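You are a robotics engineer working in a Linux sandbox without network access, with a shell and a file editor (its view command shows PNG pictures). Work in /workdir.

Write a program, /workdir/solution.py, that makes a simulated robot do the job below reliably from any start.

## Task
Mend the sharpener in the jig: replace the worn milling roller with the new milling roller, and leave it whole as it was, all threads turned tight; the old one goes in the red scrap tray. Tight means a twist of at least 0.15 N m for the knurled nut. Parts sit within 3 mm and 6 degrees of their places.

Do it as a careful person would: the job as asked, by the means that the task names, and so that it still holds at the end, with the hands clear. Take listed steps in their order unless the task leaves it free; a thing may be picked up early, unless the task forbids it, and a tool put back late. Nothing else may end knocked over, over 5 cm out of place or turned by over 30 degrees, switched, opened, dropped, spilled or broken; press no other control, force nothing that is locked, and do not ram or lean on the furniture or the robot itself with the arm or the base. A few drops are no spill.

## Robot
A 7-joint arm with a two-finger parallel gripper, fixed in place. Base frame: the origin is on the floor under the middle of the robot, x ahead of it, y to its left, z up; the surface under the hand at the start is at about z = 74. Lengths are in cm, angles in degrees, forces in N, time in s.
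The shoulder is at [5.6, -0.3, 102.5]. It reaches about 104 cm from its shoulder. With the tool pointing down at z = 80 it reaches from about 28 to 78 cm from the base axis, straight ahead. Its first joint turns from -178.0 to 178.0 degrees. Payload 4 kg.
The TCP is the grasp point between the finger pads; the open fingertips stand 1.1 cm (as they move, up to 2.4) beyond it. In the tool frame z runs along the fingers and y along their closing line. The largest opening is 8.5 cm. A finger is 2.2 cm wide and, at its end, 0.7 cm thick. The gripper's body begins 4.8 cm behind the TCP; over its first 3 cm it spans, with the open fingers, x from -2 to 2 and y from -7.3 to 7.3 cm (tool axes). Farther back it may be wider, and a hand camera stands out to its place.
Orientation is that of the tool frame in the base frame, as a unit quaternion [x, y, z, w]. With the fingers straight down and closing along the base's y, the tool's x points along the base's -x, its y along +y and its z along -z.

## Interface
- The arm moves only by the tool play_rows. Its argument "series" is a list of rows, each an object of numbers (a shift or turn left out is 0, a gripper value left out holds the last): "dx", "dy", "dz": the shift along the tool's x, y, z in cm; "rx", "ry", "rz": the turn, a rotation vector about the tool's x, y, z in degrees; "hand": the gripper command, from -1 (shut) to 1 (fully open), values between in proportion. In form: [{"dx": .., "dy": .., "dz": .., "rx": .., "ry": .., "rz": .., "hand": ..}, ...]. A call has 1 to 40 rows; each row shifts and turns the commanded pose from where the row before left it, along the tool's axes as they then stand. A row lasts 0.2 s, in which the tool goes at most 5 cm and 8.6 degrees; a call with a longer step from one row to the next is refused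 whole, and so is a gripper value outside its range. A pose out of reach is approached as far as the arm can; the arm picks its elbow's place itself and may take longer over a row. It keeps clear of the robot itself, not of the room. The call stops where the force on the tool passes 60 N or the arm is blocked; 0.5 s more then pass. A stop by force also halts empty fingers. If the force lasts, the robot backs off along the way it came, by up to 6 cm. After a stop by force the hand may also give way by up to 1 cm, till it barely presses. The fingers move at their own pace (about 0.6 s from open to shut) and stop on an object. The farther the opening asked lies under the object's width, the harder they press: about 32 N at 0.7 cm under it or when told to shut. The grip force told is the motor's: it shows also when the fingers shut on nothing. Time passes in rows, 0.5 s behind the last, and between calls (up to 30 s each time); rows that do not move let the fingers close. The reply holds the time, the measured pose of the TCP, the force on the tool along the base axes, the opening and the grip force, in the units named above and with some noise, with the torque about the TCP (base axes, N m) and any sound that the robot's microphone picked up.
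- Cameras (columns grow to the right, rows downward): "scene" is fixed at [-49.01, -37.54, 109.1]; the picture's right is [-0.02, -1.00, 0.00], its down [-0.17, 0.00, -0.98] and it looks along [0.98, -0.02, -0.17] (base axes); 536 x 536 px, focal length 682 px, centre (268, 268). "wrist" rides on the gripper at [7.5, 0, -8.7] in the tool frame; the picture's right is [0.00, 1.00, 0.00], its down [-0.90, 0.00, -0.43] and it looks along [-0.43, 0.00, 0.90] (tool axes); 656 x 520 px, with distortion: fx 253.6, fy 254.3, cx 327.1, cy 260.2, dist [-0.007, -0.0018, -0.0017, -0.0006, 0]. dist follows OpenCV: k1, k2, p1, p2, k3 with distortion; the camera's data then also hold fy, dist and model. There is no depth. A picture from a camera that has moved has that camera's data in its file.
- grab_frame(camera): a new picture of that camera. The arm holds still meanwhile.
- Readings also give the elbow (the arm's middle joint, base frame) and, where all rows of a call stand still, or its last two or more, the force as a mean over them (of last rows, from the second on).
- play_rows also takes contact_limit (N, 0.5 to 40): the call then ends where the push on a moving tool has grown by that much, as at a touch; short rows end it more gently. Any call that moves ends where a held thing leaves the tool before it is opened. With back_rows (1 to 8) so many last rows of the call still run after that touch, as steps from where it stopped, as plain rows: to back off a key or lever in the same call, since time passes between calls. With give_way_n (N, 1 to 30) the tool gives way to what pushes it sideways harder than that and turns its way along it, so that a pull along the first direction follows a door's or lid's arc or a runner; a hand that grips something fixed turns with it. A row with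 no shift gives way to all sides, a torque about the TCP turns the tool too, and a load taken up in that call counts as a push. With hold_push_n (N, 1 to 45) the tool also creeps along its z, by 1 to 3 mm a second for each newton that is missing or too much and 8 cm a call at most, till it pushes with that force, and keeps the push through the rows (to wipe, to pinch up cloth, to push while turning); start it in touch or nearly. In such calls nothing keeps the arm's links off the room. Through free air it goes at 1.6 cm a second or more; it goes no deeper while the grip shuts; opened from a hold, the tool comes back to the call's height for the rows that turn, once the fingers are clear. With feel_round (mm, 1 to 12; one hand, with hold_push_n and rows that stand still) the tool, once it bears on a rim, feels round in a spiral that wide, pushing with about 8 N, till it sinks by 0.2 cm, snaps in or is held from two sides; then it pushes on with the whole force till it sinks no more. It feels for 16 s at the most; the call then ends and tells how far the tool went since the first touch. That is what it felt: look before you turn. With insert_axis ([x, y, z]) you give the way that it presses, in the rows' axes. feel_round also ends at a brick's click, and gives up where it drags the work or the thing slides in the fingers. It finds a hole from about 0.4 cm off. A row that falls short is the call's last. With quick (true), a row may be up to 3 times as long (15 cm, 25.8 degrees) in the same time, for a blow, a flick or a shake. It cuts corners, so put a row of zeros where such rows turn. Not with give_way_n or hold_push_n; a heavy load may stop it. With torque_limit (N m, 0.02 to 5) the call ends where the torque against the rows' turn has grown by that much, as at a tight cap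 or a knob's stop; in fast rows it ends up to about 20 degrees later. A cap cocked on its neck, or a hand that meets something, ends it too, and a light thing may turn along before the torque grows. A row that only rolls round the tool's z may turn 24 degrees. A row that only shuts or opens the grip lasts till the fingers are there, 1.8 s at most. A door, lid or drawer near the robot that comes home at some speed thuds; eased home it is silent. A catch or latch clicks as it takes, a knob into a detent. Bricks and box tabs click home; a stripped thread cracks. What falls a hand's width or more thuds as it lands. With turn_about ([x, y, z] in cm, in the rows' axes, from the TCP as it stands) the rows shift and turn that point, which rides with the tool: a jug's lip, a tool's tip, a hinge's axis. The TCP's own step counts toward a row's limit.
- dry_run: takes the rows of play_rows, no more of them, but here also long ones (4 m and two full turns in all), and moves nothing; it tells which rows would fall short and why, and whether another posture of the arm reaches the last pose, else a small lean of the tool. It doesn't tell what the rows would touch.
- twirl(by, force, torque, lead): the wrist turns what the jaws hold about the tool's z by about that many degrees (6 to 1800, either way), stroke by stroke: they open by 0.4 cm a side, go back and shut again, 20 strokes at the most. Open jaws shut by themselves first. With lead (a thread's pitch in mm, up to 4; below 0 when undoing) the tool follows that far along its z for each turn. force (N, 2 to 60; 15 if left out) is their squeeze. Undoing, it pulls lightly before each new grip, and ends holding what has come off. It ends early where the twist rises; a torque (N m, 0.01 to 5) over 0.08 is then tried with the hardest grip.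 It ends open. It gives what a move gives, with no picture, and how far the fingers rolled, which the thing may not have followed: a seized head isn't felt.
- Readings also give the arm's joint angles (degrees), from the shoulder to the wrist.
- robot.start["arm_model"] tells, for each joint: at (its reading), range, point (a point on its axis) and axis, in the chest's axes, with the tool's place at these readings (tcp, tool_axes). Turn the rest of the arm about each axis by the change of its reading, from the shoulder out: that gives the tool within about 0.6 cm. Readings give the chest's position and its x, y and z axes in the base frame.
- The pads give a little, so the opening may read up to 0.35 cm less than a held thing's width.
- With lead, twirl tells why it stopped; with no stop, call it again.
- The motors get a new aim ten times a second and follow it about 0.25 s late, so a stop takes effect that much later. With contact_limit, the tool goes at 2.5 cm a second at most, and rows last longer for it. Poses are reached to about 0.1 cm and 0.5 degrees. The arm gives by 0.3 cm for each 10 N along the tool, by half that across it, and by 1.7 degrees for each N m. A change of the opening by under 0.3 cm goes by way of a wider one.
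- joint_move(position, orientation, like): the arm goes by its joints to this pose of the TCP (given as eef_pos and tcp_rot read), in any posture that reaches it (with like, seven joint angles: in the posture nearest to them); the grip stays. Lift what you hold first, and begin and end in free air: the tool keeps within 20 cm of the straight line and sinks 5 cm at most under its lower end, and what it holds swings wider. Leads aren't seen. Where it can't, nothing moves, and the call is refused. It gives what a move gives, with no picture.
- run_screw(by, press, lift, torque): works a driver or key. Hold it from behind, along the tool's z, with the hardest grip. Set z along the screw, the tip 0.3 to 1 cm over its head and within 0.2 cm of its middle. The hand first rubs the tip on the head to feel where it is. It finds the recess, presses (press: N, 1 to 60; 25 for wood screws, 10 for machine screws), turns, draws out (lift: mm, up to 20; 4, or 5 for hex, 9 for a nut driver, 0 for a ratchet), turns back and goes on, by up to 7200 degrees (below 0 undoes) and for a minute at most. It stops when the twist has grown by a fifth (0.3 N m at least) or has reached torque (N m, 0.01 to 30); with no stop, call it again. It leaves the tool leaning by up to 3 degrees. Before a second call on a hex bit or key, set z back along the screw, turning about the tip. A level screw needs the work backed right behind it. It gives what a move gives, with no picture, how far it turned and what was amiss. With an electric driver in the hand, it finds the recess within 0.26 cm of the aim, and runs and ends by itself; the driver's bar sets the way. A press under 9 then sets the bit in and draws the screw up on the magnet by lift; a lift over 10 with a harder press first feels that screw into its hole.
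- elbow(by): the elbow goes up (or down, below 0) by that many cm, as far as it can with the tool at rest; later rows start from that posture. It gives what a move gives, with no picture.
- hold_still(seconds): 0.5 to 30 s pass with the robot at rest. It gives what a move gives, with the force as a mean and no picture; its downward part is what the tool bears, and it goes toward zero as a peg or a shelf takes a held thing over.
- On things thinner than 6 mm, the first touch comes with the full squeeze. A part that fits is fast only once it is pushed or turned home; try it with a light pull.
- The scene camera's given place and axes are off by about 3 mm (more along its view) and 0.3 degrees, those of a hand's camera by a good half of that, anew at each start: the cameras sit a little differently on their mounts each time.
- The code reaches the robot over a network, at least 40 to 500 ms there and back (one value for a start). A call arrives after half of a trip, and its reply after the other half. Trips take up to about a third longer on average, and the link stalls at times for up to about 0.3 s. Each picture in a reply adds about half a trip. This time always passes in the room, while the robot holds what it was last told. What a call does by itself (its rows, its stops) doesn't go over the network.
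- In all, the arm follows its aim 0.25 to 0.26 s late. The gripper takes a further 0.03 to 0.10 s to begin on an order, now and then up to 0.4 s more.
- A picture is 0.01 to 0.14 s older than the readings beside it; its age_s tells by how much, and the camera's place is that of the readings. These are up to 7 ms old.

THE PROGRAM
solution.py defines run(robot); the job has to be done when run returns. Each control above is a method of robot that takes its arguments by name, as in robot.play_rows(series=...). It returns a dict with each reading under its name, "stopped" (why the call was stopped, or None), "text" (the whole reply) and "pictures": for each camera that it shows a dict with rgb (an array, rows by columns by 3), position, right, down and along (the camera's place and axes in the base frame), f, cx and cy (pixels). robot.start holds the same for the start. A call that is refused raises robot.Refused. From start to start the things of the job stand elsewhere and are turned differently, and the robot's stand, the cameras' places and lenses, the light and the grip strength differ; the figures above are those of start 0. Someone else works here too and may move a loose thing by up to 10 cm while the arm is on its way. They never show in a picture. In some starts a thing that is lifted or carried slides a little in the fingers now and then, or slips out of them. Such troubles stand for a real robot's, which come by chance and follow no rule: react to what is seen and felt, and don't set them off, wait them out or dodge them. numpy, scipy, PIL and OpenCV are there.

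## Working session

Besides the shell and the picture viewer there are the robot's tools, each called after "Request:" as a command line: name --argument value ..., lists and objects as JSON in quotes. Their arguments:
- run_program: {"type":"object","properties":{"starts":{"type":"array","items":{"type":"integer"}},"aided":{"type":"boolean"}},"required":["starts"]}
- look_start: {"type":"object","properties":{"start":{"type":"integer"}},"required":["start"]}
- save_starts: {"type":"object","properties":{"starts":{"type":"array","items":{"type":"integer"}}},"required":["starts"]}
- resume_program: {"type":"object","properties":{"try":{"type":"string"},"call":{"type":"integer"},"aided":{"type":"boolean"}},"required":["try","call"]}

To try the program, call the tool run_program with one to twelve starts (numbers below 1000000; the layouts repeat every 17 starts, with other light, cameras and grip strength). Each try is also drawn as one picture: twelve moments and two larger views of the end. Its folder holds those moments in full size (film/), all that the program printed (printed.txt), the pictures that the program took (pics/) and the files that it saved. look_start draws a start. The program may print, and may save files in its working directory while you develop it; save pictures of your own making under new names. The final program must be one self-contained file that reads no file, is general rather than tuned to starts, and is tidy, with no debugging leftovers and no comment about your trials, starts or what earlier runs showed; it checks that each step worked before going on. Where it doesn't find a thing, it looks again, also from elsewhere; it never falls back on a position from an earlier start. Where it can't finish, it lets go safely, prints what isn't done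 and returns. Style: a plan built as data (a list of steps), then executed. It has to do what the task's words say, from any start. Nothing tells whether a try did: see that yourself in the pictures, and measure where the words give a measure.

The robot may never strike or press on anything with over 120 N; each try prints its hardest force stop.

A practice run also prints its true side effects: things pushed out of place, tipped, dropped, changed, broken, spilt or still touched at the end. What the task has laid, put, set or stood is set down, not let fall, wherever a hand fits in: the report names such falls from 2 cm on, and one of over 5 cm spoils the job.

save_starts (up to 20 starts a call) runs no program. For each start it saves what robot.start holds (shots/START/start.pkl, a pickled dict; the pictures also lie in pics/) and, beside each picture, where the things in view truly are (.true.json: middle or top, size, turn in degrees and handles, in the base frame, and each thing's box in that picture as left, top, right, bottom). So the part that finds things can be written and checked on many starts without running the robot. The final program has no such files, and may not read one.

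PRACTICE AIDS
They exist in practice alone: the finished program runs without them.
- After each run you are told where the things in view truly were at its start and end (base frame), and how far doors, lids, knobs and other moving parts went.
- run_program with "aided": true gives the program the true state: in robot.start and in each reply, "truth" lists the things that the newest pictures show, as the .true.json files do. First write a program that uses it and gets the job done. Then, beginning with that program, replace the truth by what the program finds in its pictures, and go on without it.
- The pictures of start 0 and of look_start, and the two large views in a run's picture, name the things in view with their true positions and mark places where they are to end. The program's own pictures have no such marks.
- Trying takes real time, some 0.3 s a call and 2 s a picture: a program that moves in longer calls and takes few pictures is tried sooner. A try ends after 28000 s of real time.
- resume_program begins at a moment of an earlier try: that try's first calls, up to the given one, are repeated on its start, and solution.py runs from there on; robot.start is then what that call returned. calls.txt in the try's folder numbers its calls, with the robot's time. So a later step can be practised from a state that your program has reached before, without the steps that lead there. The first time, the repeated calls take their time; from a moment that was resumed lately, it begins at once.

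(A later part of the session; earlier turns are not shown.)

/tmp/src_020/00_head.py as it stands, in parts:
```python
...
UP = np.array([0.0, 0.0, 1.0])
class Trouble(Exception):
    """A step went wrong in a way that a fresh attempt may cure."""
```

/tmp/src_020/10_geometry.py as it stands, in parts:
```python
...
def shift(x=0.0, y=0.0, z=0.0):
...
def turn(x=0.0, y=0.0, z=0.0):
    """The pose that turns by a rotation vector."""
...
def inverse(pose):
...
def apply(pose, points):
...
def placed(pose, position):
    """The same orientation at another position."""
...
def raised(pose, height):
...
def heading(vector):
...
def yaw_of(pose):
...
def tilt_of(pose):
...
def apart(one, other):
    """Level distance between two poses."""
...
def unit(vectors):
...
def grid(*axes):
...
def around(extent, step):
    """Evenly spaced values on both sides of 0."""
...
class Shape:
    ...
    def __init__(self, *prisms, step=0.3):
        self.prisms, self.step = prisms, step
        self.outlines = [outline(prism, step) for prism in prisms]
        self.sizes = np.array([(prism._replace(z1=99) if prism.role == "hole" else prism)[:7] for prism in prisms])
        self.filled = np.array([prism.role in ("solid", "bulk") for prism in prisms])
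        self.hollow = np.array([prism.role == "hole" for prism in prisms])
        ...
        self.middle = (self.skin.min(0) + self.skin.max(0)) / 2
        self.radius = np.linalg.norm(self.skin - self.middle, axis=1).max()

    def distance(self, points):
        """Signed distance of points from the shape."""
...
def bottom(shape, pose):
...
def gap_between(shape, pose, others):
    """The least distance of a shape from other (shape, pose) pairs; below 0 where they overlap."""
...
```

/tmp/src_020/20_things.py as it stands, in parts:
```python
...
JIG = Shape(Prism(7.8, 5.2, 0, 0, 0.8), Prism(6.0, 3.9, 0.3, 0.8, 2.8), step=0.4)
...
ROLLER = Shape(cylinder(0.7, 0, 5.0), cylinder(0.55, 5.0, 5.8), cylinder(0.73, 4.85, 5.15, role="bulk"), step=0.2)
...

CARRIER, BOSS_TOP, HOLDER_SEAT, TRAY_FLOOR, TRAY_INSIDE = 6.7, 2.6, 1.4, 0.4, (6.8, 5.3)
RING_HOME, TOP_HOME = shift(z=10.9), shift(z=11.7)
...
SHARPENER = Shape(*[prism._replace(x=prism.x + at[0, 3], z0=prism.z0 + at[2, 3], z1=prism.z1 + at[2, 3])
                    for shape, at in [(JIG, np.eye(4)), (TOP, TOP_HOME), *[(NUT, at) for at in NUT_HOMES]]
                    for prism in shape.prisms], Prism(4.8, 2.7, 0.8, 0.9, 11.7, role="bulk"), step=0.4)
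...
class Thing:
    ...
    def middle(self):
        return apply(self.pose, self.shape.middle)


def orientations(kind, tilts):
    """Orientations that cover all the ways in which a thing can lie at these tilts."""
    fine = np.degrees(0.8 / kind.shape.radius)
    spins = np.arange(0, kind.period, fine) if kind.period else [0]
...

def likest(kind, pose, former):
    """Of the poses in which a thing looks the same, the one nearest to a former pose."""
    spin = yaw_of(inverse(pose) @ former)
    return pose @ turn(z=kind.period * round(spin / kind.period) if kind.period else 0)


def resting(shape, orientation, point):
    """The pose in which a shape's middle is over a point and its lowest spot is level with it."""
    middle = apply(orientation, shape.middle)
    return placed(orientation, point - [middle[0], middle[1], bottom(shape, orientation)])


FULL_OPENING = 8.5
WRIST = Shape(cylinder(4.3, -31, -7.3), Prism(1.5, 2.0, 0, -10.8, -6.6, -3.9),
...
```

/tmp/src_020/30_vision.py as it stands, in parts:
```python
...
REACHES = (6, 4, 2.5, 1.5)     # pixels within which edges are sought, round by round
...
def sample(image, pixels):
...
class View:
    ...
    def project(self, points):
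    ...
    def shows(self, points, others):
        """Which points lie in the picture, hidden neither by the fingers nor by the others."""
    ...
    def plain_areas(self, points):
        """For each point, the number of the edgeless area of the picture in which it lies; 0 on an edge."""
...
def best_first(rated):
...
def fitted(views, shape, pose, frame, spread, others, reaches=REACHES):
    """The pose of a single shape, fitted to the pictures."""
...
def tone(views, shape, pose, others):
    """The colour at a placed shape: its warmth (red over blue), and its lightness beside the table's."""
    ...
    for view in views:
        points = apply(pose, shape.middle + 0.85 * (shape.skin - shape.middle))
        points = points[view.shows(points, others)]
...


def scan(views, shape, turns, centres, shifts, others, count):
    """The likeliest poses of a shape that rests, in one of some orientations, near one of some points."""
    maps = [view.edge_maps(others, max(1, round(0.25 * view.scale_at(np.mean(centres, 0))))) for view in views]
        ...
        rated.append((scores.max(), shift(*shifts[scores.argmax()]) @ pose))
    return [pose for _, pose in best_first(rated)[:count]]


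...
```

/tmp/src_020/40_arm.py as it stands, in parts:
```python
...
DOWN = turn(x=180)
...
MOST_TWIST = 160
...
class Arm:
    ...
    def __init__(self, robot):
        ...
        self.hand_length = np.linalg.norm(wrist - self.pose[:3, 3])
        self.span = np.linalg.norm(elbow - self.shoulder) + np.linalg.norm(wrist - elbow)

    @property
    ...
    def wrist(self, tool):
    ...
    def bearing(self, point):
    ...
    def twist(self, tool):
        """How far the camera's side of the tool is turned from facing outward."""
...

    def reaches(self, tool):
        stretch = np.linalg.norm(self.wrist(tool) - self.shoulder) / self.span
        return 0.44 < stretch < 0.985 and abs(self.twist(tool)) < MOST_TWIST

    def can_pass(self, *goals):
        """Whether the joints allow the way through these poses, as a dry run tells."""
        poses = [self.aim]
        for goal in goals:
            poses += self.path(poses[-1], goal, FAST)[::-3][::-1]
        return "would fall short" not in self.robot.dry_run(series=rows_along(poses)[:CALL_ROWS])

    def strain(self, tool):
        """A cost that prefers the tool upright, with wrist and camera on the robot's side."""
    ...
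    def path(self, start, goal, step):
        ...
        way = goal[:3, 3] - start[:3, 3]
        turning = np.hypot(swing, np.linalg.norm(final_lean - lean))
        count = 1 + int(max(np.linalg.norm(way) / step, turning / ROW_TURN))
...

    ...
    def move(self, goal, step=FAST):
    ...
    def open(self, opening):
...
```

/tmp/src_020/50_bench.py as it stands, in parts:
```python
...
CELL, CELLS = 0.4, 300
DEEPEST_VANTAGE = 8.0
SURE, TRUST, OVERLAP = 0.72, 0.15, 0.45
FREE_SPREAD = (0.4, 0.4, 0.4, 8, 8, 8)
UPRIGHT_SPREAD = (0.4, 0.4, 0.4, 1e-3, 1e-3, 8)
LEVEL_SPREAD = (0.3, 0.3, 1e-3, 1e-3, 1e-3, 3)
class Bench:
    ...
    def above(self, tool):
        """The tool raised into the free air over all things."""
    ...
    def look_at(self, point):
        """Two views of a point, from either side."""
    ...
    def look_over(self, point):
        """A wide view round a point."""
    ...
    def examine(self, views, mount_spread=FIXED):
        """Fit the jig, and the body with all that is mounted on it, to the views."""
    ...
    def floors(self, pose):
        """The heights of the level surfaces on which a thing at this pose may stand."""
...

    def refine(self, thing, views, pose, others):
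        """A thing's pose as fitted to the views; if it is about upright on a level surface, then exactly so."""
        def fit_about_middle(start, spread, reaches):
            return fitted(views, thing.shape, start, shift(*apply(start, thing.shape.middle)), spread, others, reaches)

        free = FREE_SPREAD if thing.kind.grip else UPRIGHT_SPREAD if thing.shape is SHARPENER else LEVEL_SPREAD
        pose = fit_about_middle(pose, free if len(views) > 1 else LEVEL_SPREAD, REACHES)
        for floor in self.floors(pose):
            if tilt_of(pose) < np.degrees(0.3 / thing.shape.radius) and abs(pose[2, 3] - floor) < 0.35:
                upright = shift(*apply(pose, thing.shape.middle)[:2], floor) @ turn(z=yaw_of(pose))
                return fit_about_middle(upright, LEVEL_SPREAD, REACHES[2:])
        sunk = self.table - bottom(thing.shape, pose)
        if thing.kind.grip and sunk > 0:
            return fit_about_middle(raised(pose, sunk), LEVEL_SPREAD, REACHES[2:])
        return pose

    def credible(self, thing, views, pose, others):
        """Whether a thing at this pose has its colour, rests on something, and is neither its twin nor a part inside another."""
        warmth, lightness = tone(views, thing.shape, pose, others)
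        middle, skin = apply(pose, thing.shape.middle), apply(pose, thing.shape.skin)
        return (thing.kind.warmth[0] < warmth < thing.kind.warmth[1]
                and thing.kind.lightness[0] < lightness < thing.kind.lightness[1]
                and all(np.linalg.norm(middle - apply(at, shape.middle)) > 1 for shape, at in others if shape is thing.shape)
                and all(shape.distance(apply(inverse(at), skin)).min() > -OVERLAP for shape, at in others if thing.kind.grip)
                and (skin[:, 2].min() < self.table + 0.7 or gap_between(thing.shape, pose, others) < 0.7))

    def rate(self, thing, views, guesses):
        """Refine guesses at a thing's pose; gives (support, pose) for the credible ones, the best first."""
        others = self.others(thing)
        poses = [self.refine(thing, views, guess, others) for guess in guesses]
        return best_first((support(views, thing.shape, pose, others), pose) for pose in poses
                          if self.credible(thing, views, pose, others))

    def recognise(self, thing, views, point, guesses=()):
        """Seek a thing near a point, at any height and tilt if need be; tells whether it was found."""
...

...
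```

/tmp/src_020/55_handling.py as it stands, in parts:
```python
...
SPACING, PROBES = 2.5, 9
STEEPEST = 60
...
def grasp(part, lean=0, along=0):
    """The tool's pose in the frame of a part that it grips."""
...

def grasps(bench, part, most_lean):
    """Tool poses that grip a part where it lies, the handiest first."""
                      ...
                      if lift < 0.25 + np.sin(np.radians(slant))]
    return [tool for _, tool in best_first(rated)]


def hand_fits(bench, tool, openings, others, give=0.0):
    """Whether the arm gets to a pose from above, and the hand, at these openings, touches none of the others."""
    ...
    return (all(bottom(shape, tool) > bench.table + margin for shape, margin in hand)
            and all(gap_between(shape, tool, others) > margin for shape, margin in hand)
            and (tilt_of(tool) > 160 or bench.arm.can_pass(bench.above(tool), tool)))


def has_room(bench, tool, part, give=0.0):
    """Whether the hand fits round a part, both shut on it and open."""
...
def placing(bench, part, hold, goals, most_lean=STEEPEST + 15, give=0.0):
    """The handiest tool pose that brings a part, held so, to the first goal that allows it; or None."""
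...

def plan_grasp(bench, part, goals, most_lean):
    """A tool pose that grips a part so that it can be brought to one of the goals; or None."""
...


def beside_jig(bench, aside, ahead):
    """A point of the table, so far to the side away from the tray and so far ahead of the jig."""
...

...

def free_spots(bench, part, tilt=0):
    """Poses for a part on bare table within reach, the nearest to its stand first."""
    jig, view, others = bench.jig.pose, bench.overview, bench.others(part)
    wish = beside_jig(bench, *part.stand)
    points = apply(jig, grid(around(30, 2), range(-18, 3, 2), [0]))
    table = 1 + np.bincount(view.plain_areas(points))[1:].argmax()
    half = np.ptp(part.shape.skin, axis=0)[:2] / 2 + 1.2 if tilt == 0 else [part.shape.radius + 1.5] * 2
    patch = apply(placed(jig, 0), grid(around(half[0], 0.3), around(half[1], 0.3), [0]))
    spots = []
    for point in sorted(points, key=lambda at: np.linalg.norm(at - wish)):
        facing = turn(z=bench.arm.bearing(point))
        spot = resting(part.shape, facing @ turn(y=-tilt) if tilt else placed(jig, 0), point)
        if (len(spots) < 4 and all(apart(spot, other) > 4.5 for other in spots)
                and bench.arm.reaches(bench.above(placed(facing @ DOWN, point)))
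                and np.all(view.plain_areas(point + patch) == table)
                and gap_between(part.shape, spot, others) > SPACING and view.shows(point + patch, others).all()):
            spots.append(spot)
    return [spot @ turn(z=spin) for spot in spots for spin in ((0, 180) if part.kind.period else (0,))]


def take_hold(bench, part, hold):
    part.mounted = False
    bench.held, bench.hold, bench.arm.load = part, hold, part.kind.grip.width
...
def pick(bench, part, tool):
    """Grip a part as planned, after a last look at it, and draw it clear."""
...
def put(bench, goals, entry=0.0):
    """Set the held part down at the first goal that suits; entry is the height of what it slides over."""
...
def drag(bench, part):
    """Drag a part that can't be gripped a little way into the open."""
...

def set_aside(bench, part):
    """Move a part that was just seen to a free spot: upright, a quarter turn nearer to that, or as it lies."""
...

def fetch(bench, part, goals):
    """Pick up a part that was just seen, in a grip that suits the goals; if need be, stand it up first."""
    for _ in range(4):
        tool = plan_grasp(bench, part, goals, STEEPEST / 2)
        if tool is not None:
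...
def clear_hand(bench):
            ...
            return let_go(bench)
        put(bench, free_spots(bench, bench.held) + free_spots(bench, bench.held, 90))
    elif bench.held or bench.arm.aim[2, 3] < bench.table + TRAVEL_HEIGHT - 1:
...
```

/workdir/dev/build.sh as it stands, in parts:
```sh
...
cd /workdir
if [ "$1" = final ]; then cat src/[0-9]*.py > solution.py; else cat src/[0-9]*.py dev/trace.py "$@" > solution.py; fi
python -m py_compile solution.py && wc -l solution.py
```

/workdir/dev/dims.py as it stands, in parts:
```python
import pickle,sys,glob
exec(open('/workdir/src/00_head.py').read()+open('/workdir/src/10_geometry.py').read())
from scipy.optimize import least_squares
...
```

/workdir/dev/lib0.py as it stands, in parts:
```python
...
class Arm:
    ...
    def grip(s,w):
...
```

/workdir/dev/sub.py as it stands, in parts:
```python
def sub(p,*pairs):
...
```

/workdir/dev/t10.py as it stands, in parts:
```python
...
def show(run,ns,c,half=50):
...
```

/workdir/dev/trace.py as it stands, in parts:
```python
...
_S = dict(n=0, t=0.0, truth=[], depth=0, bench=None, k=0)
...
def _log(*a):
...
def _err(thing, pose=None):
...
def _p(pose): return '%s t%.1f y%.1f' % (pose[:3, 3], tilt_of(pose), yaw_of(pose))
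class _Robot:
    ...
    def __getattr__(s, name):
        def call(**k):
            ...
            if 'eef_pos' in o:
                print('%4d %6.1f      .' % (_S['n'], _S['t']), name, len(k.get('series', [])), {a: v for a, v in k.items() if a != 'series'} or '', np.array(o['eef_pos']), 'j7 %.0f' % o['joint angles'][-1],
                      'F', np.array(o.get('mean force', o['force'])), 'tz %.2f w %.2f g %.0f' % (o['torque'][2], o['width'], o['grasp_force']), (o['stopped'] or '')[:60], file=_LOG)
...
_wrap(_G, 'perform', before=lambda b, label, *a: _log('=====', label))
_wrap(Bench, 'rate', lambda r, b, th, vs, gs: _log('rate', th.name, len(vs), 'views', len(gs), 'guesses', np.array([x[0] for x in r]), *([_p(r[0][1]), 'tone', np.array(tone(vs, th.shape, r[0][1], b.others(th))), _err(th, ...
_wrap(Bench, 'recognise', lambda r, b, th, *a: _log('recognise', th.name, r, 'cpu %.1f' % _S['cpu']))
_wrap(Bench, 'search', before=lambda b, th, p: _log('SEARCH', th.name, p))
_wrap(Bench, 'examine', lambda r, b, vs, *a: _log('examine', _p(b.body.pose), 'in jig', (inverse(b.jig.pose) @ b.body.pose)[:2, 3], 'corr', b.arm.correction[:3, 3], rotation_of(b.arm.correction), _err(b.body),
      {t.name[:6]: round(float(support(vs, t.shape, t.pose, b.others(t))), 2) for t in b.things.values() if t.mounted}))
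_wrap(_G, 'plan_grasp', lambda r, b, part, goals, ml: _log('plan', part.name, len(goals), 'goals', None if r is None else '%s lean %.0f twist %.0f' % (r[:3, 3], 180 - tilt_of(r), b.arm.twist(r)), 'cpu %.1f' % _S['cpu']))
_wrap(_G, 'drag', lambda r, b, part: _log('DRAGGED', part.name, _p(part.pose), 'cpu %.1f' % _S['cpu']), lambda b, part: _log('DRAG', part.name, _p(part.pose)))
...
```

View /tmp/a.png

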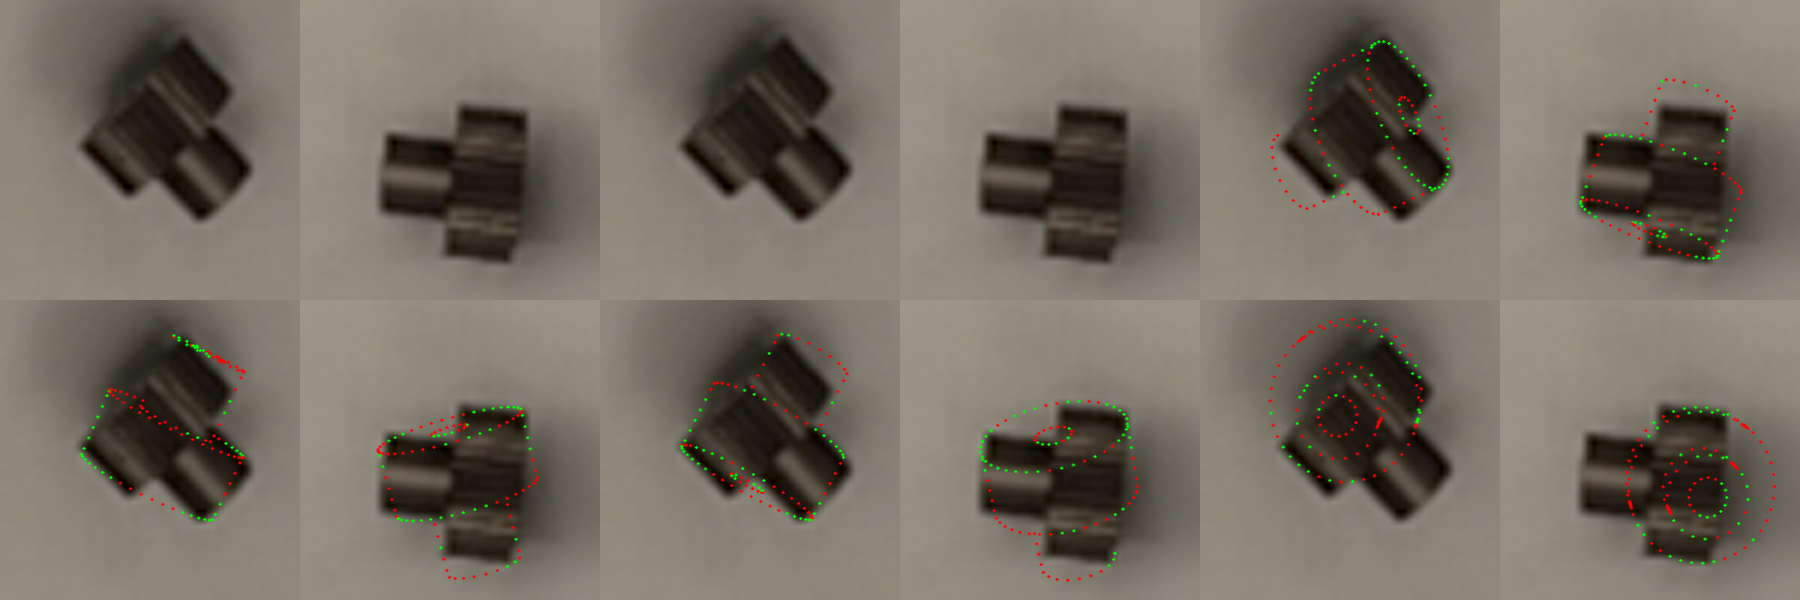

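```bash
cd /workdir; cat > /tmp/ed.py <<'E'
exec(open('/workdir/dev/sub.py').read())
sub('20_things.py',
("CARRIER, BOSS_TOP,", "ROLLER_RIMS = np.array([0, 4.27, 5.05, 5.8])     # its foot, both ends of its pinion, and its cap\nCARRIER, BOSS_TOP,"),
("""        return apply(self.pose, self.shape.middle)

""", """        return apply(self.pose, self.shape.middle)

    def seen_at(self, pose):
        self.pose = pose if self.pose is None else likest(self.kind, pose, self.pose)

"""),
(("def likest(", "def resting("), '''def likest(kind, pose, former):
    """Of the poses in which a thing looks the same, the one nearest to a former pose; a round thing gets a level y."""
    if not kind.period:
        return placed(turn(z=heading(pose[:3, 2])) @ turn(y=tilt_of(pose)), pose[:3, 3])
    return pose @ turn(z=kind.period * round(yaw_of(inverse(pose) @ former) / kind.period))


'''),
(("def resting(", "FULL_OPENING ="), '''def resting(shape, orientation, point):
    """The pose in which a shape's middle is over a point and its lowest spot is level with it."""
    middle = apply(orientation, shape.middle)
    return shift(*point - [middle[0], middle[1], bottom(shape, orientation)]) @ orientation


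'''))
sub('30_vision.py',
("def scan(views, shape, turns, centres, shifts, others, count):\n    \"\"\"The likeliest poses of a shape that rests, in one of some orientations, near one of some points.\"\"\"",
 "def scan(views, shape, turns, centres, shifts, others):\n    \"\"\"For each orientation and each centre, where a shape best rests near it; the likeliest poses first.\"\"\""),
("best_first(rated)[:count]]", "best_first(rated)]"),
("def scan(", '''def on_its_rims(views, pose):
    """A lying roller slid along its axis, and turned end for end if need be, till its rims show."""
    heights, profile = ROLLER.middle[2] + around(5.5, 0.05), 0
    for view in views:
        facing = np.radians(heading(apply(inverse(pose), view.camera[:3, 3])) + around(50, 5))
        pixels = view.project(apply(pose, [[(0.62 * np.cos(at), 0.62 * np.sin(at), z) for at in facing] for z in heights]))
        nx, ny = unit(np.gradient(pixels, axis=0)).transpose(2, 0, 1)
        profile += np.sqrt(np.abs(sample(view.dx, pixels).mean(2) * nx + sample(view.dy, pixels).mean(2) * ny).mean(1))
    moves = [shift(*ROLLER.middle + UP * slide) @ turn(y=flip) @ shift(*-ROLLER.middle)
             for slide, flip in product(around(2.5, 0.05), (0, 180))]
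    return pose @ max(moves, key=lambda move: np.interp(move[2, 3] + move[2, 2] * ROLLER_RIMS, heights, profile).sum())


def scan('''))
sub('40_arm.py',
("        self.span = np.linalg.norm(elbow - self.shoulder) + np.linalg.norm(wrist - elbow)\n",
 "        self.upper_arm, self.forearm = np.linalg.norm(elbow - self.shoulder), np.linalg.norm(wrist - elbow)\n"),
(("    def reaches(", "    def can_pass("), '''    def reaches(self, tool):
        """Whether the arm gets to a pose with its elbow up and its wrist bent down, well within its limits."""
        out = self.wrist(tool) - self.shoulder
        far = np.linalg.norm(out)
        if not 0.44 < far / (self.upper_arm + self.forearm) < 0.985:
            return False
        dip = np.arccos((self.forearm ** 2 + far ** 2 - self.upper_arm ** 2) / (2 * self.forearm * far)) - np.arcsin(out[2] / far)
        hand = (turn(y=-np.degrees(dip)) @ turn(z=-heading(out)) @ tool)[:3, :3]
        roll = np.degrees(np.arctan2(hand[0, 1], hand[0, 0]))
        return hand[2, 2] < -0.15 and hand[0, 2] > -0.3 and max(abs(roll), abs(self.twist(tool))) < MOST_TWIST

'''),
("turning = np.hypot(swing, np.linalg.norm(final_lean - lean))", "turning = abs(swing) + np.linalg.norm(final_lean - lean)"))
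sub('50_bench.py',
("DEEPEST_VANTAGE = 8.0\nSURE, TRUST, OVERLAP = 0.72, 0.15, 0.45", "DEEPEST_VANTAGE, DEEPEST_PART = 8.0, 13.0     # behind the jig's middle\nSURE, TRUST, GUESSES = 0.72, 0.15, 20"),
(("    def refine(", "    def rate("), '''    def refine(self, thing, views, pose, others):
        """A thing's pose as fitted to the views; if it about rests on a level surface, then exactly so."""
        def fit_about_middle(start, spread, reaches):
            return fitted(views, shape, start, shift(*apply(start, shape.middle)), spread, others, reaches)

        shape = thing.shape
        free = FREE_SPREAD if thing.kind.grip else UPRIGHT_SPREAD if shape is SHARPENER else LEVEL_SPREAD
        pose = fit_about_middle(pose, free if len(views) > 1 else LEVEL_SPREAD, REACHES)
        tip = min(np.array(thing.kind.rests) - tilt_of(pose), key=abs)
        level = turn(*tip * unit(np.cross(UP, pose[:3, 2]))) @ pose
        middle = apply(pose, shape.middle)
        for floor in self.floors(pose):
            rest = resting(shape, level, np.r_[middle[:2], floor])
            height = middle[2] - apply(rest, shape.middle)[2]
            if np.radians(abs(tip)) * shape.radius < 0.3 and height < 0.35 and (height > -0.35 or thing.kind.grip and floor == self.table):
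                pose = fit_about_middle(rest, LEVEL_SPREAD, REACHES[2:])
                break
        if thing.kind.grip and bottom(shape, pose) < self.table - 0.01:
            pose = fit_about_middle(raised(pose, self.table - bottom(shape, pose)), LEVEL_SPREAD, REACHES[2:])
        return on_its_rims(views, pose) if shape is ROLLER and 45 < tilt_of(pose) < 135 else pose

    def credible(self, thing, views, pose, others):
        """Whether a thing at this pose has its colour, rests on something, and is neither its twin nor a part inside another."""
        warmth, lightness = tone(views, thing.shape, pose, others)
        middle, core = apply(pose, thing.shape.middle), apply(pose, thing.shape.core)
        inside = [shape.distance(apply(inverse(at), core)) < -0.1 for shape, at in others if thing.kind.grip and shape is not JIG]
        return (thing.kind.warmth[0] < warmth < thing.kind.warmth[1]
                and thing.kind.lightness[0] < lightness < thing.kind.lightness[1]
                and all(np.linalg.norm(middle - apply(at, shape.middle)) > 1 for shape, at in others if shape is thing.shape)
                and np.mean(np.any(inside, 0)) < 0.2
                and (bottom(thing.shape, pose) < self.table + 0.7 or gap_between(thing.shape, pose, others) < 0.7))

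'''),
(("    def recognise(", None), '''    def recognise(self, thing, point, guesses=()):
        """Look for a thing near a point, at any height and tilt if need be; gives (support, pose) of the best find."""
        views, others, flat = self.look_at(point), self.others(thing), np.r_[point[:2], self.table]
        expected = (self.rate(thing, views, guesses) + [(0, None)])[0]
        if expected[0] > SURE:
            return expected
        guesses = scan(views, thing.shape, orientations(thing.kind, thing.kind.rests), [flat],
                       grid(around(5, 0.33), around(5, 0.33), [0]), others)[:GUESSES if thing.kind.grip else 4]
        heights = [apply(pose, shape.skin)[:, 2].max() for shape, pose in others
                   if shape.distance(apply(inverse(pose), [flat + UP * z for z in range(16)])).min() < 1 + thing.shape.radius]
        if thing.kind.grip and heights:
            guesses += scan(views, thing.shape, orientations(thing.kind, (0, 15, 30)),
                            [flat + UP * z for z in np.arange(1.6, max(heights) - self.table + 2, 3.6)],
                            grid(around(2.4, 0.4), around(2.4, 0.4), around(1.2, 0.6)), others)[:GUESSES // 2]
        bar = expected[0] + (TRUST if expected[0] >= thing.kind.proof else 0)
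        return next((rival for rival in self.rate(thing, views, guesses) if rival[0] > bar), expected)

    def leads(self, thing, point):
        """Points where a thing may be, with guesses at its pose, as wide views from all round a point suggest."""
        outward, tried = turn(z=self.arm.bearing(point)), []
        for offset in ((0, 0, 0), (-14, 0, 0), (0, 20, 0), (0, -20, 0), (-14, 35, 0)):
            view, most = self.look_over(point + apply(outward, offset)), len(tried) + 2
            tiles = np.r_[view.tool[:2, 3], self.table] + grid(around(30, 12), around(30, 12), [0])
            guesses = scan([view], thing.shape, orientations(thing.kind, thing.kind.rests), tiles,
                           grid(around(6, 0.5), around(6, 0.5), [0]), self.others(thing))
            if thing.kind.grip:
                guesses = [guess for guess in guesses if (inverse(self.jig.pose) @ guess)[1, 3] < DEEPEST_PART]
            for score, guess in self.rate(thing, [view], guesses[:3 * GUESSES if thing.kind.grip else 10]):
                middle = apply(guess, thing.shape.middle)
                if score > 0.8 * thing.kind.proof and len(tried) < most and all(np.linalg.norm(middle - at) > 2 for at in tried):
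                    tried.append(middle)
                    yield middle, [guess]
            if not any(offset) and thing.kind.grip:
                yield from ((base.middle, []) for base in (self.body, self.holder, self.tray))

    def search(self, thing, point, best=(0, None)):
        """Follow leads till a thing shows clearly; failing that, take the best find."""
        for lead in self.leads(thing, point):
            best = best_first([best, self.recognise(thing, *lead)])[0]
            if best[0] > thing.kind.proof + TRUST:
                break
        if best[0] < thing.kind.proof:
            raise Trouble(f"the {thing.name} is nowhere to be seen")
        thing.seen_at(best[1])

    def locate(self, thing):
        """Look where a thing is now; if it has moved, look again at its new place."""
        for base in (self.holder, self.tray):
            if thing.kind.grip and apart(base.pose, thing.pose) < 3:
                before = base.pose
                self.locate(base)
                thing.pose = base.pose @ inverse(before) @ thing.pose
        if thing.mounted:
            return self.examine(self.look_at(self.body.middle))
        for _ in range(3):
            score, pose = self.recognise(thing, thing.middle, [thing.pose])
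            if score >= thing.kind.proof and np.linalg.norm(apply(pose, thing.shape.middle) - thing.middle) < 2.5:
                return thing.seen_at(pose)
            if score > thing.kind.proof + TRUST:
                thing.seen_at(pose)
            else:
                self.search(thing, thing.middle, (score, pose))
        raise Trouble(f"the views of the {thing.name} don't agree")
'''))
sub('10_geometry.py', ("        self.radius = np.linalg", "        self.core = self.middle + 0.85 * (self.skin - self.middle)\n        self.radius = np.linalg"))
sub('30_vision.py', ("apply(pose, shape.middle + 0.85 * (shape.skin - shape.middle))", "apply(pose, shape.core)"))
sub('55_handling.py',
(("def grasps(", "def hand_fits("), '''def grasps(bench, part, pose, most_lean):
    """Tool poses that grip a part at a pose, the handiest first."""
    spins, rated = range(0, 360, 180 if part.kind.period or 25 < tilt_of(pose) < 155 else 30), []
    for spin, lean, along in product(spins, range(-180, 180, 15), part.kind.grip.shifts):
        tool = pose @ turn(z=spin) @ grasp(part, lean, along)
        slant = 180 - tilt_of(tool)
        if slant <= most_lean + 1:
            cost = bench.arm.strain(tool) + lean ** 2 / 60 + 3 * abs(along)
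            rated += [(-cost - 20 * lift, raised(tool, lift)) for lift in (0, 0.2, 0.4, 0.7)
                      if lift < 0.25 + np.sin(np.radians(slant))]
    return [tool for _, tool in best_first(rated)]


'''),
(("def plan_grasp(", "def beside_jig("), '''def plan_grasp(bench, part, pose, goals, most_lean=STEEPEST):
    """A tool pose that grips a part at a pose so that it can be brought to one of the goals; or None."""
    for tool in grasps(bench, part, pose, most_lean) if goals else []:
        if (has_room(bench, tool, part) and placing(bench, part, inverse(tool) @ pose, goals, most_lean) is not None
                and bench.arm.can_pass(bench.above(tool), tool)):
            return tool
    return None


'''),
("""
            and all(gap_between(shape, tool, others) > margin for shape, margin in hand)
            and (tilt_of(tool) > 160 or bench.arm.can_pass(bench.above(tool), tool)))""", """
            and all(gap_between(shape, tool, others) > margin for shape, margin in hand))"""),
(("def free_spots(", "def take_hold("), '''def free_spots(bench, part, tilt=0):
    """Poses for a part on bare table within reach, the nearest to its stand first; a tilted one lies about crosswise."""
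    jig, view, others = bench.jig.pose, bench.overview, bench.others(part)
    wish = beside_jig(bench, *part.stand)
    points = apply(jig, grid(around(30, 2), range(-18, 3, 2), [0]))
    table = 1 + np.bincount(view.plain_areas(points))[1:].argmax()
    half = np.ptp(part.shape.skin, axis=0)[:2] / 2 + 1.2 if tilt == 0 else [part.shape.radius + 1.2] * 2
    patch = apply(placed(jig, 0), grid(around(half[0], 0.3), around(half[1], 0.3), [0]))
    taken, spots = [], []
    for point in sorted(points, key=lambda at: np.linalg.norm(at - wish)):
        facing = turn(z=bench.arm.bearing(point))
        if (len(taken) < 4 and all(np.linalg.norm(point - other) > 4.5 for other in taken)
                and bench.arm.reaches(bench.above(placed(facing @ DOWN, point)))
                and np.all(view.plain_areas(point + patch) == table) and view.shows(point + patch, others).all()):
            turns = [facing @ turn(z=bearing) @ turn(y=tilt) for bearing in (90, -90, 60, -60)] if tilt else [jig]
            poses = [resting(part.shape, orientation, point) for orientation in turns]
            poses = [pose for pose in poses if gap_between(part.shape, pose, others) > SPACING]
            taken, spots = taken + [point] * bool(poses), spots + poses
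    return [spot @ turn(z=spin) for spot in spots for spin in ((0, 180) if part.kind.period else (0,))]


'''),
(("def set_aside(", "def fetch("), '''def stands_up(bench, part, pose):
    """Whether a part that lay at a pose could be stood up on the spot."""
    upright = resting(part.shape, turn(z=heading(pose[:3, 2])), np.r_[apply(pose, part.shape.middle)[:2], bench.table])
    return plan_grasp(bench, part, pose, [upright]) is not None


def set_aside(bench, part):
    """Move a part that was just seen to a free spot: upright, or else so that it can be stood up from there."""
    for tilt in np.arange(0, tilt_of(part.pose) + 45, 90):
        goals = free_spots(bench, part, tilt)
        if tilt == 90:
            goals = list(islice((goal for goal in goals if stands_up(bench, part, goal)), 4))
        tool = plan_grasp(bench, part, part.pose, goals)
        if tool is not None:
            pick(bench, part, tool)
            return put(bench, goals)
    drag(bench, part)


'''),
("plan_grasp(bench, part, goals, STEEPEST / 2)", "plan_grasp(bench, part, part.pose, goals, STEEPEST / 2)"),
("        put(bench, free_spots(bench, bench.held) + free_spots(bench, bench.held, 90))",
 "        put(bench, [spot for tilt in (0, 90, tilt_of(DOWN @ bench.hold)) for spot in free_spots(bench, bench.held, tilt)])"))
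sub('dev/trace.py',
("lambda r, b, th, *a: _log('recognise', th.name, r, 'cpu %.1f' % _S['cpu'])", "lambda r, b, th, *a: _log('recognise', th.name, '%.2f' % r[0], *([] if r[1] is None else [_p(r[1]), _err(th, r[1])]), 'cpu %.1f' % _S['cpu'])"),
("before=lambda b, th, p: _log('SEARCH'", "before=lambda b, th, p, *a: _log('SEARCH'"),
("np.array([x[0] for x in r])", "np.array([x[0] for x in r[:4]])"),
("lambda r, b, part, goals, ml: _log('plan', part.name, len(goals), 'goals',", "lambda r, b, part, pose, goals, *a: _log('plan', part.name, 't%.0f' % tilt_of(pose), len(goals), 'goals', 't%.0f' % tilt_of(goals[0]) if len(goals) else '',"),
("'j7 %.0f' % o['joint angles'][-1]", "'j%s' % np.round(o['joint angles']).astype(int)[4:]"))
E
python /tmp/ed.py; dev/build.sh; grep -h "rate sharpener 2" runs/019*/log.txt runs/020*/log.txt | sed 's/.*guesses \[//; s/\].*//' | awk '{print $1}' | sort | tr '\n' ' '; cat dev/t7.py
```

```text
1617 solution.py
0.28 0.34 0.35 0.36 0.36 0.36 0.39 0.44 0.45 0.47 0.47 0.48 0.48 0.48 0.49 0.49 0.5 0.5 0.5 0.51 0.51 0.51 0.51 0.52 0.55 0.56 0.58 0.58 0.58 0.58 0.62 0.62 0.62 0.62 0.63 0.63 0.65 0.65 0.66 0.66 0.68 0.68 0.69 0.69 0.69 0.69 0.71 0.71 exec(open('/workdir/dev/replay.py').read())
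import os
for n in range(17):
    run=[r for r in (f'017_start{n}',f'015_start{n}',f'014_start{n}',f'013_start{n}') if os.path.exists(f'/workdir/runs/{r}/shots.bin')]
    if not run: print(n,'none'); continue
    s=None
    for x in shots(run[0]):
        if x['cam']=='wrist' and x['reading']['eef_pos'][2]>104 and x['things']['roller holder'][0] is not None: s=x; break
    v=view_of(s); b=bench_of(s,n); b.overview=v
    t0=time.time(); out=[]
    for name in ('first nut','second nut','top','ring gear'):
        p=b.things[name]; g=free_spots(b,p); tool=plan_grasp(b,p,g,60)
        out.append('%s %d %s %s'%(name[:4],len(g),apply(inverse(b.jig.pose),g[0][:3,3])[:2].round() if g else None,None if tool is None else (round(180-tilt_of(tool)),round(b.arm.twist(tool)))))
        if g: p.pose=g[0]; p.mounted=False
    print(n,' | '.join(out),'r %.0f'%np.linalg.norm((b.jig.pose[:3,3]-b.arm.base)[:2]),'%.1f'%(time.time()-t0))
```

```bash
cd /workdir; wc -l solution.py src/*.py | tail -10; grep -c "on_its_rims\|def leads\|def stands_up" solution.py; grep -h -B2 "recognise sharpener" runs/019*/log.txt runs/020*/log.txt | grep -v '      \. ' | sed 's/  */ /g' | cut -c1-90 | head -60
```

```text
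  1617 solution.py
    24 src/00_head.py
   195 src/10_geometry.py
   118 src/20_things.py
   239 src/30_vision.py
   188 src/40_arm.py
   228 src/50_bench.py
   285 src/55_handling.py
   261 src/60_steps.py
  3155 total
4
 7 26.7 rate sharpener 2 views 1 guesses [0.48] [ 39.53 -38.18 74. ] t0.0 y45.1 tone [0.04
 7 26.7 rate sharpener 2 views 4 guesses [0.48 0.48 0.48 0.46] [ 39.54 -38.17 74. ] t0.0 y
 7 26.7 recognise sharpener True cpu 2.5
--
 7 26.2 rate sharpener 2 views 1 guesses [0.65] [ 39.71 -45.25 74. ] t0.0 y45.1 tone [0.1 
 7 26.2 rate sharpener 2 views 4 guesses [0.65 0.65 0.65 0.65] [ 39.71 -45.25 74. ] t0.0 y
 7 26.2 recognise sharpener True cpu 2.6
--
 7 27.3 rate sharpener 2 views 1 guesses [0.51] [ 36.08 -56.07 74. ] t0.0 y44.8 tone [0.11
 7 27.3 rate sharpener 2 views 4 guesses [0.51 0.45 0.36 0.27] [ 36.08 -56.07 74. ] t0.0 y
 7 27.3 recognise sharpener True cpu 2.8
--
 7 27.1 rate sharpener 2 views 1 guesses [0.68] [ 50.19 -41.72 74. ] t0.0 y45.0 tone [0.14
 7 27.1 rate sharpener 2 views 4 guesses [0.68 0.68 0.68 0.68] [ 50.19 -41.72 74. ] t0.0 y
 7 27.1 recognise sharpener True cpu 2.9
--
 7 27.1 rate sharpener 2 views 1 guesses [0.34] [ 43.27 -55.77 74. ] t0.0 y45.6 tone [0.16
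 7 27.1 rate sharpener 2 views 4 guesses [0.36 0.36 0.35 0.35] [ 43.08 -55.94 74. ] t0.0 y
 7 27.1 recognise sharpener True cpu 2.6
--
 7 27.0 rate sharpener 2 views 1 guesses [0.36] [ 43.19 -48.69 74. ] t0.0 y46.9 tone [0.08
 7 27.0 rate sharpener 2 views 4 guesses [0.52 0.52 0.38 0.37] [ 43.34 -48.78 74. ] t0.0 y
 7 27.0 recognise sharpener True cpu 3.0
--
 7 27.0 rate sharpener 2 views 1 guesses [0.66] [ 39.64 -52.34 74. ] t0.0 y44.9 tone [0.08
 7 27.0 rate sharpener 2 views 4 guesses [0.66 0.66 0.66 0.29] [ 39.64 -52.34 74. ] t0.0 y
 7 27.0 recognise sharpener True cpu 2.8
--
 7 28.8 rate sharpener 2 views 1 guesses [0.69] [ 43.14 -41.7 74. ] t0.0 y45.4 tone [0.08 
 7 28.8 rate sharpener 2 views 4 guesses [0.69 0.69 0.69 0.69] [ 43.14 -41.7 74. ] t0.0 y4
 7 28.8 recognise sharpener True cpu 3.0
--
 7 28.5 rate sharpener 2 views 1 guesses [0.58] [ 50.28 -48.76 74. ] t0.0 y44.9 tone [0.08
 7 28.5 rate sharpener 2 views 4 guesses [0.58 0.58 0.58 0.57] [ 50.28 -48.76 74. ] t0.0 y
 7 28.5 recognise sharpener True cpu 2.7
--
 7 30.9 rate sharpener 2 views 1 guesses [0.47] [ 50.17 -48.63 74. ] t0.0 y44.7 tone [0.12
 7 30.9 rate sharpener 2 views 4 guesses [0.49 0.47 0.46 0.46] [ 50.15 -48.91 74. ] t0.0 y
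 7 30.9 recognise sharpener True cpu 2.6
--
 7 26.6 rate sharpener 2 views 1 guesses [0.56] [ 35.99 -55.76 74. ] t0.0 y44.8 tone [0.11
 7 26.6 rate sharpener 2 views 4 guesses [0.55 0.55 0.55 0.55] [ 35.98 -55.77 74. ] t0.0 y
 7 26.6 recognise sharpener True cpu 2.6
--
 7 29.2 rate sharpener 2 views 1 guesses [0.39] [ 39.49 -52.25 74. ] t0.0 y45.2 tone [0.13
 7 29.2 rate sharpener 2 views 4 guesses [0.5 0.5 0.4 0.26] [ 39.36 -52.36 74. ] t0.0 y45.
 7 29.2 recognise sharpener True cpu 3.0
--
 7 31.6 rate sharpener 2 views 1 guesses [0.28] [ 42.9 -41.81 74. ] t0.0 y44.9 tone [0.13 
 7 31.6 rate sharpener 2 views 4 guesses [0.44 0.44 0.41 0.29] [ 43.13 -42.02 74. ] t0.0 y
 7 31.6 recognise sharpener True cpu 2.8
--
 7 27.2 rate sharpener 2 views 1 guesses [0.51] [ 43.19 -48.67 74. ] t0.0 y45.0 tone [0.08
 7 27.2 rate sharpener 2 views 4 guesses [0.51 0.51 0.51 0.24] [ 43.19 -48.67 74. ] t0.0 y
 7 27.2 recognise sharpener True cpu 3.1
--
 7 26.8 rate sharpener 2 views 1 guesses [0.62] [ 39.72 -45.23 74. ] t0.0 y45.1 tone [0.1 
 7 26.8 rate sharpener 2 views 4 guesses [0.62 0.62 0.62 0.61] [ 39.72 -45.23 74. ] t0.0 y
 7 26.8 recognise sharpener True cpu 2.6
--
```

```bash
cd /workdir; for f in runs/017*/log.txt runs/019*/log.txt runs/020*/log.txt; do echo $(echo $f | cut -d/ -f2) $(grep -h "rate sharpener 1" $f | sed 's/.*guesses \[//; s/\].*//') "|" $(grep -h "rate sharpener 2 views 4" $f | sed 's/.*guesses \[//; s/\].*//') "|" $(grep -h examine $f | head -3 | tail -1 | sed 's/.*corr//; s/ERR.*{/ /' | cut -c1-140); done | cut -c1-230
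```

```text
017_start1 0.78 0.78 0.78 0.78 0.78 0.54 0.31 0.3 0.28 0.24 | 0.45 0.44 0.44 0.27 | [0.1 0.19 0.06] [-0.1 0.19 0.11] 'body': 0.02, 'first ': 0.79, 'second': 0.74, 'top': 0.78, 'ring g': 0.74}
017_start10 0.71 0.71 0.71 0.71 0.71 0.71 0.71 0.71 0.28 0.27 | 0.52 0.52 0.52 0.35 | [0.11 0.06 0. ] [-0.13 0.03 0.13] 'body': 0.07, 'first ': 0.86, 'second': 0.82, 'top': 0.8, 'ring g': 0.7}
017_start12 0.82 0.82 0.82 0.82 0.82 0.82 0.82 0.82 0.82 0.82 | 0.51 0.43 0.36 0.29 | [-0.24 -0.02 -0.11] [-0.08 0.12 0.07] 'body': 0.09, 'first ': 0.84, 'second': 0.87, 'top': 0.82, 'ring g': 0.72}
017_start13 0.7 0.7 0.7 0.7 0.7 0.7 0.7 0.7 0.69 0.26 | 0.5 0.49 0.49 0.49 | [-0.07 0.11 -0.02] [ 0.09 0.02 -0.08] 'body': 0.03, 'first ': 0.75, 'second': 0.69, 'top': 0.76, 'ring g': 0.76}
017_start14 0.75 0.75 0.75 0.75 0.75 0.75 0.75 0.31 0.3 0.28 | 0.72 0.72 0.72 0.26 | [ 0.02 -0.06 0.12] [ 0.05 -0.13 -0.04] 'body': 0.04, 'first ': 0.74, 'second': 0.7, 'top': 0.74, 'ring g': 0.76}
017_start15 0.79 0.79 0.79 0.79 0.79 0.79 0.79 0.79 0.79 0.79 | 0.62 0.62 0.62 0.62 | [-0.01 0.07 -0.23] [-0.21 0.03 -0.21] 'body': 0.04, 'first ': 0.85, 'second': 0.88, 'top': 0.83, 'ring g': 0.8}
017_start16 0.79 0.79 0.79 0.79 0.79 0.79 0.79 0.79 0.51 0.41 | 0.39 0.38 0.38 0.37 | [-0.04 0.14 0.27] [-0.19 0.14 -0.48] 'body': 0.06, 'first ': 0.86, 'second': 0.88, 'top': 0.8, 'ring g': 0.83}
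017_start2 0.68 0.68 0.68 0.68 0.68 0.68 0.68 0.29 0.27 0.25 | 0.54 0.46 0.46 0.42 | [ 0.07 -0. -0.1 ] [0.04 0.27 0.11] 'body': 0.03, 'first ': 0.77, 'second': 0.79, 'top': 0.74, 'ring g': 0.78}
017_start3 0.88 0.88 0.88 0.88 0.88 0.88 0.51 0.39 0.33 0.32 | 0.43 0.42 0.37 0.37 | [-0.02 -0.08 -0.32] [0.1 0.15 0.12] 'body': 0.04, 'first ': 0.88, 'second': 0.91, 'top': 0.84, 'ring g': 0.85}
017_start4 0.74 0.74 0.74 0.73 0.73 0.73 0.73 0.32 0.28 0.27 | 0.6 0.6 0.58 0.33 | [0. 0.01 0.24] [-0.08 0.02 -0.01] 'body': 0.14, 'first ': 0.84, 'second': 0.86, 'top': 0.78, 'ring g': 0.77}
017_start7 0.62 0.62 0.62 0.62 0.62 0.62 0.38 0.38 0.38 0.26 | 0.49 0.48 0.48 0.48 | [-0.14 -0.1 -0.09] [-0.07 0. 0.08] 'body': 0.12, 'first ': 0.77, 'second': 0.75, 'top': 0.75, 'ring g': 0.8}
017_start8 0.83 0.82 0.82 0.82 0.82 0.82 0.82 0.82 0.82 0.27 | 0.55 0.55 0.55 0.54 | [ 0.04 0.02 -0.16] [ 0.19 0.03 -0.1 ] 'body': 0.03, 'first ': 0.86, 'second': 0.88, 'top': 0.78, 'ring g': 0.62}
019_start0 0.76 0.76 0.76 0.76 0.76 0.76 0.76 0.76 0.76 0.33 | 0.48 0.48 0.48 0.46 | [ 0.07 0.06 -0.36] [-0.04 0.04 -0.02] 'body': 0.44, 'first ': 0.85, 'second': 0.84, 'top': 0.79, 'ring g': 0.75}
019_start11 0.79 0.79 0.79 0.79 0.79 0.79 0.43 0.28 0.28 0.23 | 0.65 0.65 0.65 0.65 | [ 0.07 0.16 -0.05] [ 0.04 -0.07 -0.09] 'body': 0.5, 'first ': 0.77, 'second': 0.72, 'top': 0.74, 'ring g': 0.73}
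019_start12 0.82 0.82 0.82 0.82 0.82 0.82 0.82 0.82 0.82 0.82 | 0.51 0.45 0.36 0.27 | [-0.24 -0.03 -0.1 ] [-0.08 0.13 -0.02] 'body': 0.45, 'first ': 0.85, 'second': 0.87, 'top': 0.82, 'ring g': 0.77}
019_start14 0.74 0.74 0.74 0.74 0.74 0.74 0.35 0.31 0.3 0.29 | 0.68 0.68 0.68 0.68 | [ 0.02 -0.06 0.07] [ 0.02 -0.12 -0.07] 'body': 0.53, 'first ': 0.76, 'second': 0.7, 'top': 0.74, 'ring g': 0.76}
019_start16 0.79 0.78 0.78 0.78 0.78 0.78 0.78 0.78 0.78 0.39 | 0.36 0.36 0.35 0.35 | [-0.06 0.13 0.32] [-0.2 0.24 -0.59] 'body': 0.42, 'first ': 0.83, 'second': 0.85, 'top': 0.76, 'ring g': 0.81}
019_start2 0.68 0.68 0.68 0.68 0.68 0.68 0.68 0.29 0.27 0.25 | 0.52 0.52 0.38 0.37 | [ 0.07 0.01 -0.11] [0.06 0.24 0.13] 'body': 0.52, 'first ': 0.81, 'second': 0.78, 'top': 0.78, 'ring g': 0.63}
019_start4 0.74 0.74 0.74 0.73 0.73 0.73 0.73 0.32 0.28 0.27 | 0.66 0.66 0.66 0.29 | [0. 0.02 0.22] [-0.08 0.02 -0.03] 'body': 0.42, 'first ': 0.86, 'second': 0.88, 'top': 0.77, 'ring g': 0.75}
019_start5 0.78 0.78 0.78 0.78 0.75 0.53 0.53 0.47 0.47 0.29 | 0.69 0.69 0.69 0.69 | [ 0.05 -0.08 0.16] [-0.03 -0.04 -0.06] 'body': 0.42, 'first ': 0.82, 'second': 0.82, 'top': 0.78, 'ring g': 0.78}
019_start6 0.74 0.74 0.74 0.73 0.73 0.73 0.73 0.73 0.73 0.73 | 0.58 0.58 0.58 0.57 | [0.04 0.08 0.21] [-0.02 0.04 0.12] 'body': 0.39, 'first ': 0.88, 'second': 0.91, 'top': 0.85, 'ring g': 0.9}
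019_start7 0.63 0.63 0.63 0.63 0.63 0.63 0.42 0.38 0.33 0.27 | 0.49 0.47 0.46 0.46 | [-0.14 -0.11 -0.07] [-0.07 0.03 0.03] 'body': 0.48, 'first ': 0.78, 'second': 0.75, 'top': 0.75, 'ring g': 0.81}
019_start8 0.83 0.83 0.83 0.83 0.82 0.82 0.82 0.82 0.82 0.28 | 0.55 0.55 0.55 0.55 | [ 0.05 0.02 -0.15] [ 0.19 -0. -0.1 ] 'body': 0.42, 'first ': 0.86, 'second': 0.88, 'top': 0.76, 'ring g': 0.69}
019_start9 0.78 0.77 0.77 0.77 0.77 0.77 0.77 0.77 0.77 0.7 | 0.5 0.5 0.4 0.26 | [-0.08 -0.17 -0.28] [0.05 0.14 0.11] 'body': 0.39, 'first ': 0.86, 'second': 0.9, 'top': 0.82, 'ring g': 0.78}
020_start1 0.79 0.79 0.79 0.79 0.79 0.79 0.32 0.3 0.29 0.25 | 0.44 0.44 0.41 0.29 | [0.1 0.2 0.06] [-0.1 0.2 0.1] 'body': 0.41, 'first ': 0.8, 'second': 0.73, 'top': 0.78, 'ring g': 0.76}
020_start10 0.72 0.72 0.72 0.72 0.72 0.72 0.72 0.72 0.33 0.28 | 0.51 0.51 0.51 0.24 | [0.1 0.06 0. ] [-0.11 0.06 0.09] 'body': 0.48, 'first ': 0.85, 'second': 0.84, 'top': 0.78, 'ring g': 0.77}
020_start11 0.8 0.8 0.8 0.8 0.8 0.8 0.35 0.34 0.3 0.28 | 0.62 0.62 0.62 0.61 | [ 0.02 0.16 -0.06] [ 0.02 -0.02 -0.01] 'body': 0.47, 'first ': 0.75, 'second': 0.71, 'top': 0.76, 'ring g': 0.74}
020_start13 0.7 0.7 0.7 0.7 0.69 0.69 0.69 0.69 0.45 0.26 | 0.5 0.5 0.5 0.49 | [-0.07 0.1 -0.01] [ 0.08 -0.02 -0.02] 'body': 0.48, 'first ': 0.76, 'second': 0.69, 'top': 0.75, 'ring g': 0.78}
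020_start14 0.75 0.75 0.75 0.75 0.75 0.75 0.35 0.32 0.29 0.25 | 0.71 0.71 0.71 0.71 | [ 0.02 -0.05 0.06] [ 0.04 -0.1 -0.1 ] 'body': 0.53, 'first ': 0.74, 'second': 0.71, 'top': 0.74, 'ring g': 0.77}
020_start15 0.79 0.79 0.79 0.79 0.79 0.79 0.79 0.79 0.79 0.79 | 0.62 0.62 0.62 0.62 | [-0.02 0.1 -0.23] [-0.15 -0.02 -0.02] 'body': 0.33, 'first ': 0.88, 'second': 0.9, 'top': 0.84, 'ring g': 0.83}
020_start16 0.79 0.78 0.78 0.78 0.78 0.78 0.78 0.78 0.78 0.39 | 0.35 0.34 0.32 0.23 | [-0.04 0.14 0.3 ] [-0.21 0.14 -0.47] 'body': 0.45, 'first ': 0.86, 'second': 0.85, 'top': 0.78, 'ring g': 0.85}
020_start3 0.87 0.87 0.86 0.86 0.86 0.85 0.53 0.32 0.32 0.24 | 0.45 0.41 0.4 0.35 | [-0.01 -0.08 -0.3 ] [0.09 0.11 0.19] 'body': 0.39, 'first ': 0.88, 'second': 0.9, 'top': 0.84, 'ring g': 0.89}
020_start4 0.73 0.73 0.73 0.73 0.73 0.73 0.73 0.27 0.26 0.25 | 0.63 0.63 0.63 0.3 | [0.02 0.01 0.25] [-0.08 -0. -0.03] 'body': 0.44, 'first ': 0.85, 'second': 0.87, 'top': 0.77, 'ring g': 0.73}
020_start5 0.79 0.79 0.79 0.79 0.79 0.53 0.53 0.48 0.45 0.29 | 0.69 0.69 0.69 0.69 | [ 0.06 -0.08 0.17] [-0.01 -0.04 -0.08] 'body': 0.44, 'first ': 0.82, 'second': 0.83, 'top': 0.79, 'ring g': 0.77}
020_start6 0.73 0.73 0.73 0.73 0.73 0.73 0.73 0.72 0.72 0.72 | 0.58 0.58 0.57 0.57 | [0.05 0.07 0.22] [-0.02 0.01 0.07] 'body': 0.33, 'first ': 0.89, 'second': 0.89, 'top': 0.86, 'ring g': 0.91}
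020_start7 0.63 0.63 0.63 0.63 0.63 0.63 0.42 0.38 0.33 0.27 | 0.49 0.48 0.48 0.48 | [-0.15 -0.1 -0.1 ] [-0.08 0.05 0.04] 'body': 0.46, 'first ': 0.77, 'second': 0.74, 'top': 0.75, 'ring g': 0.79}
```

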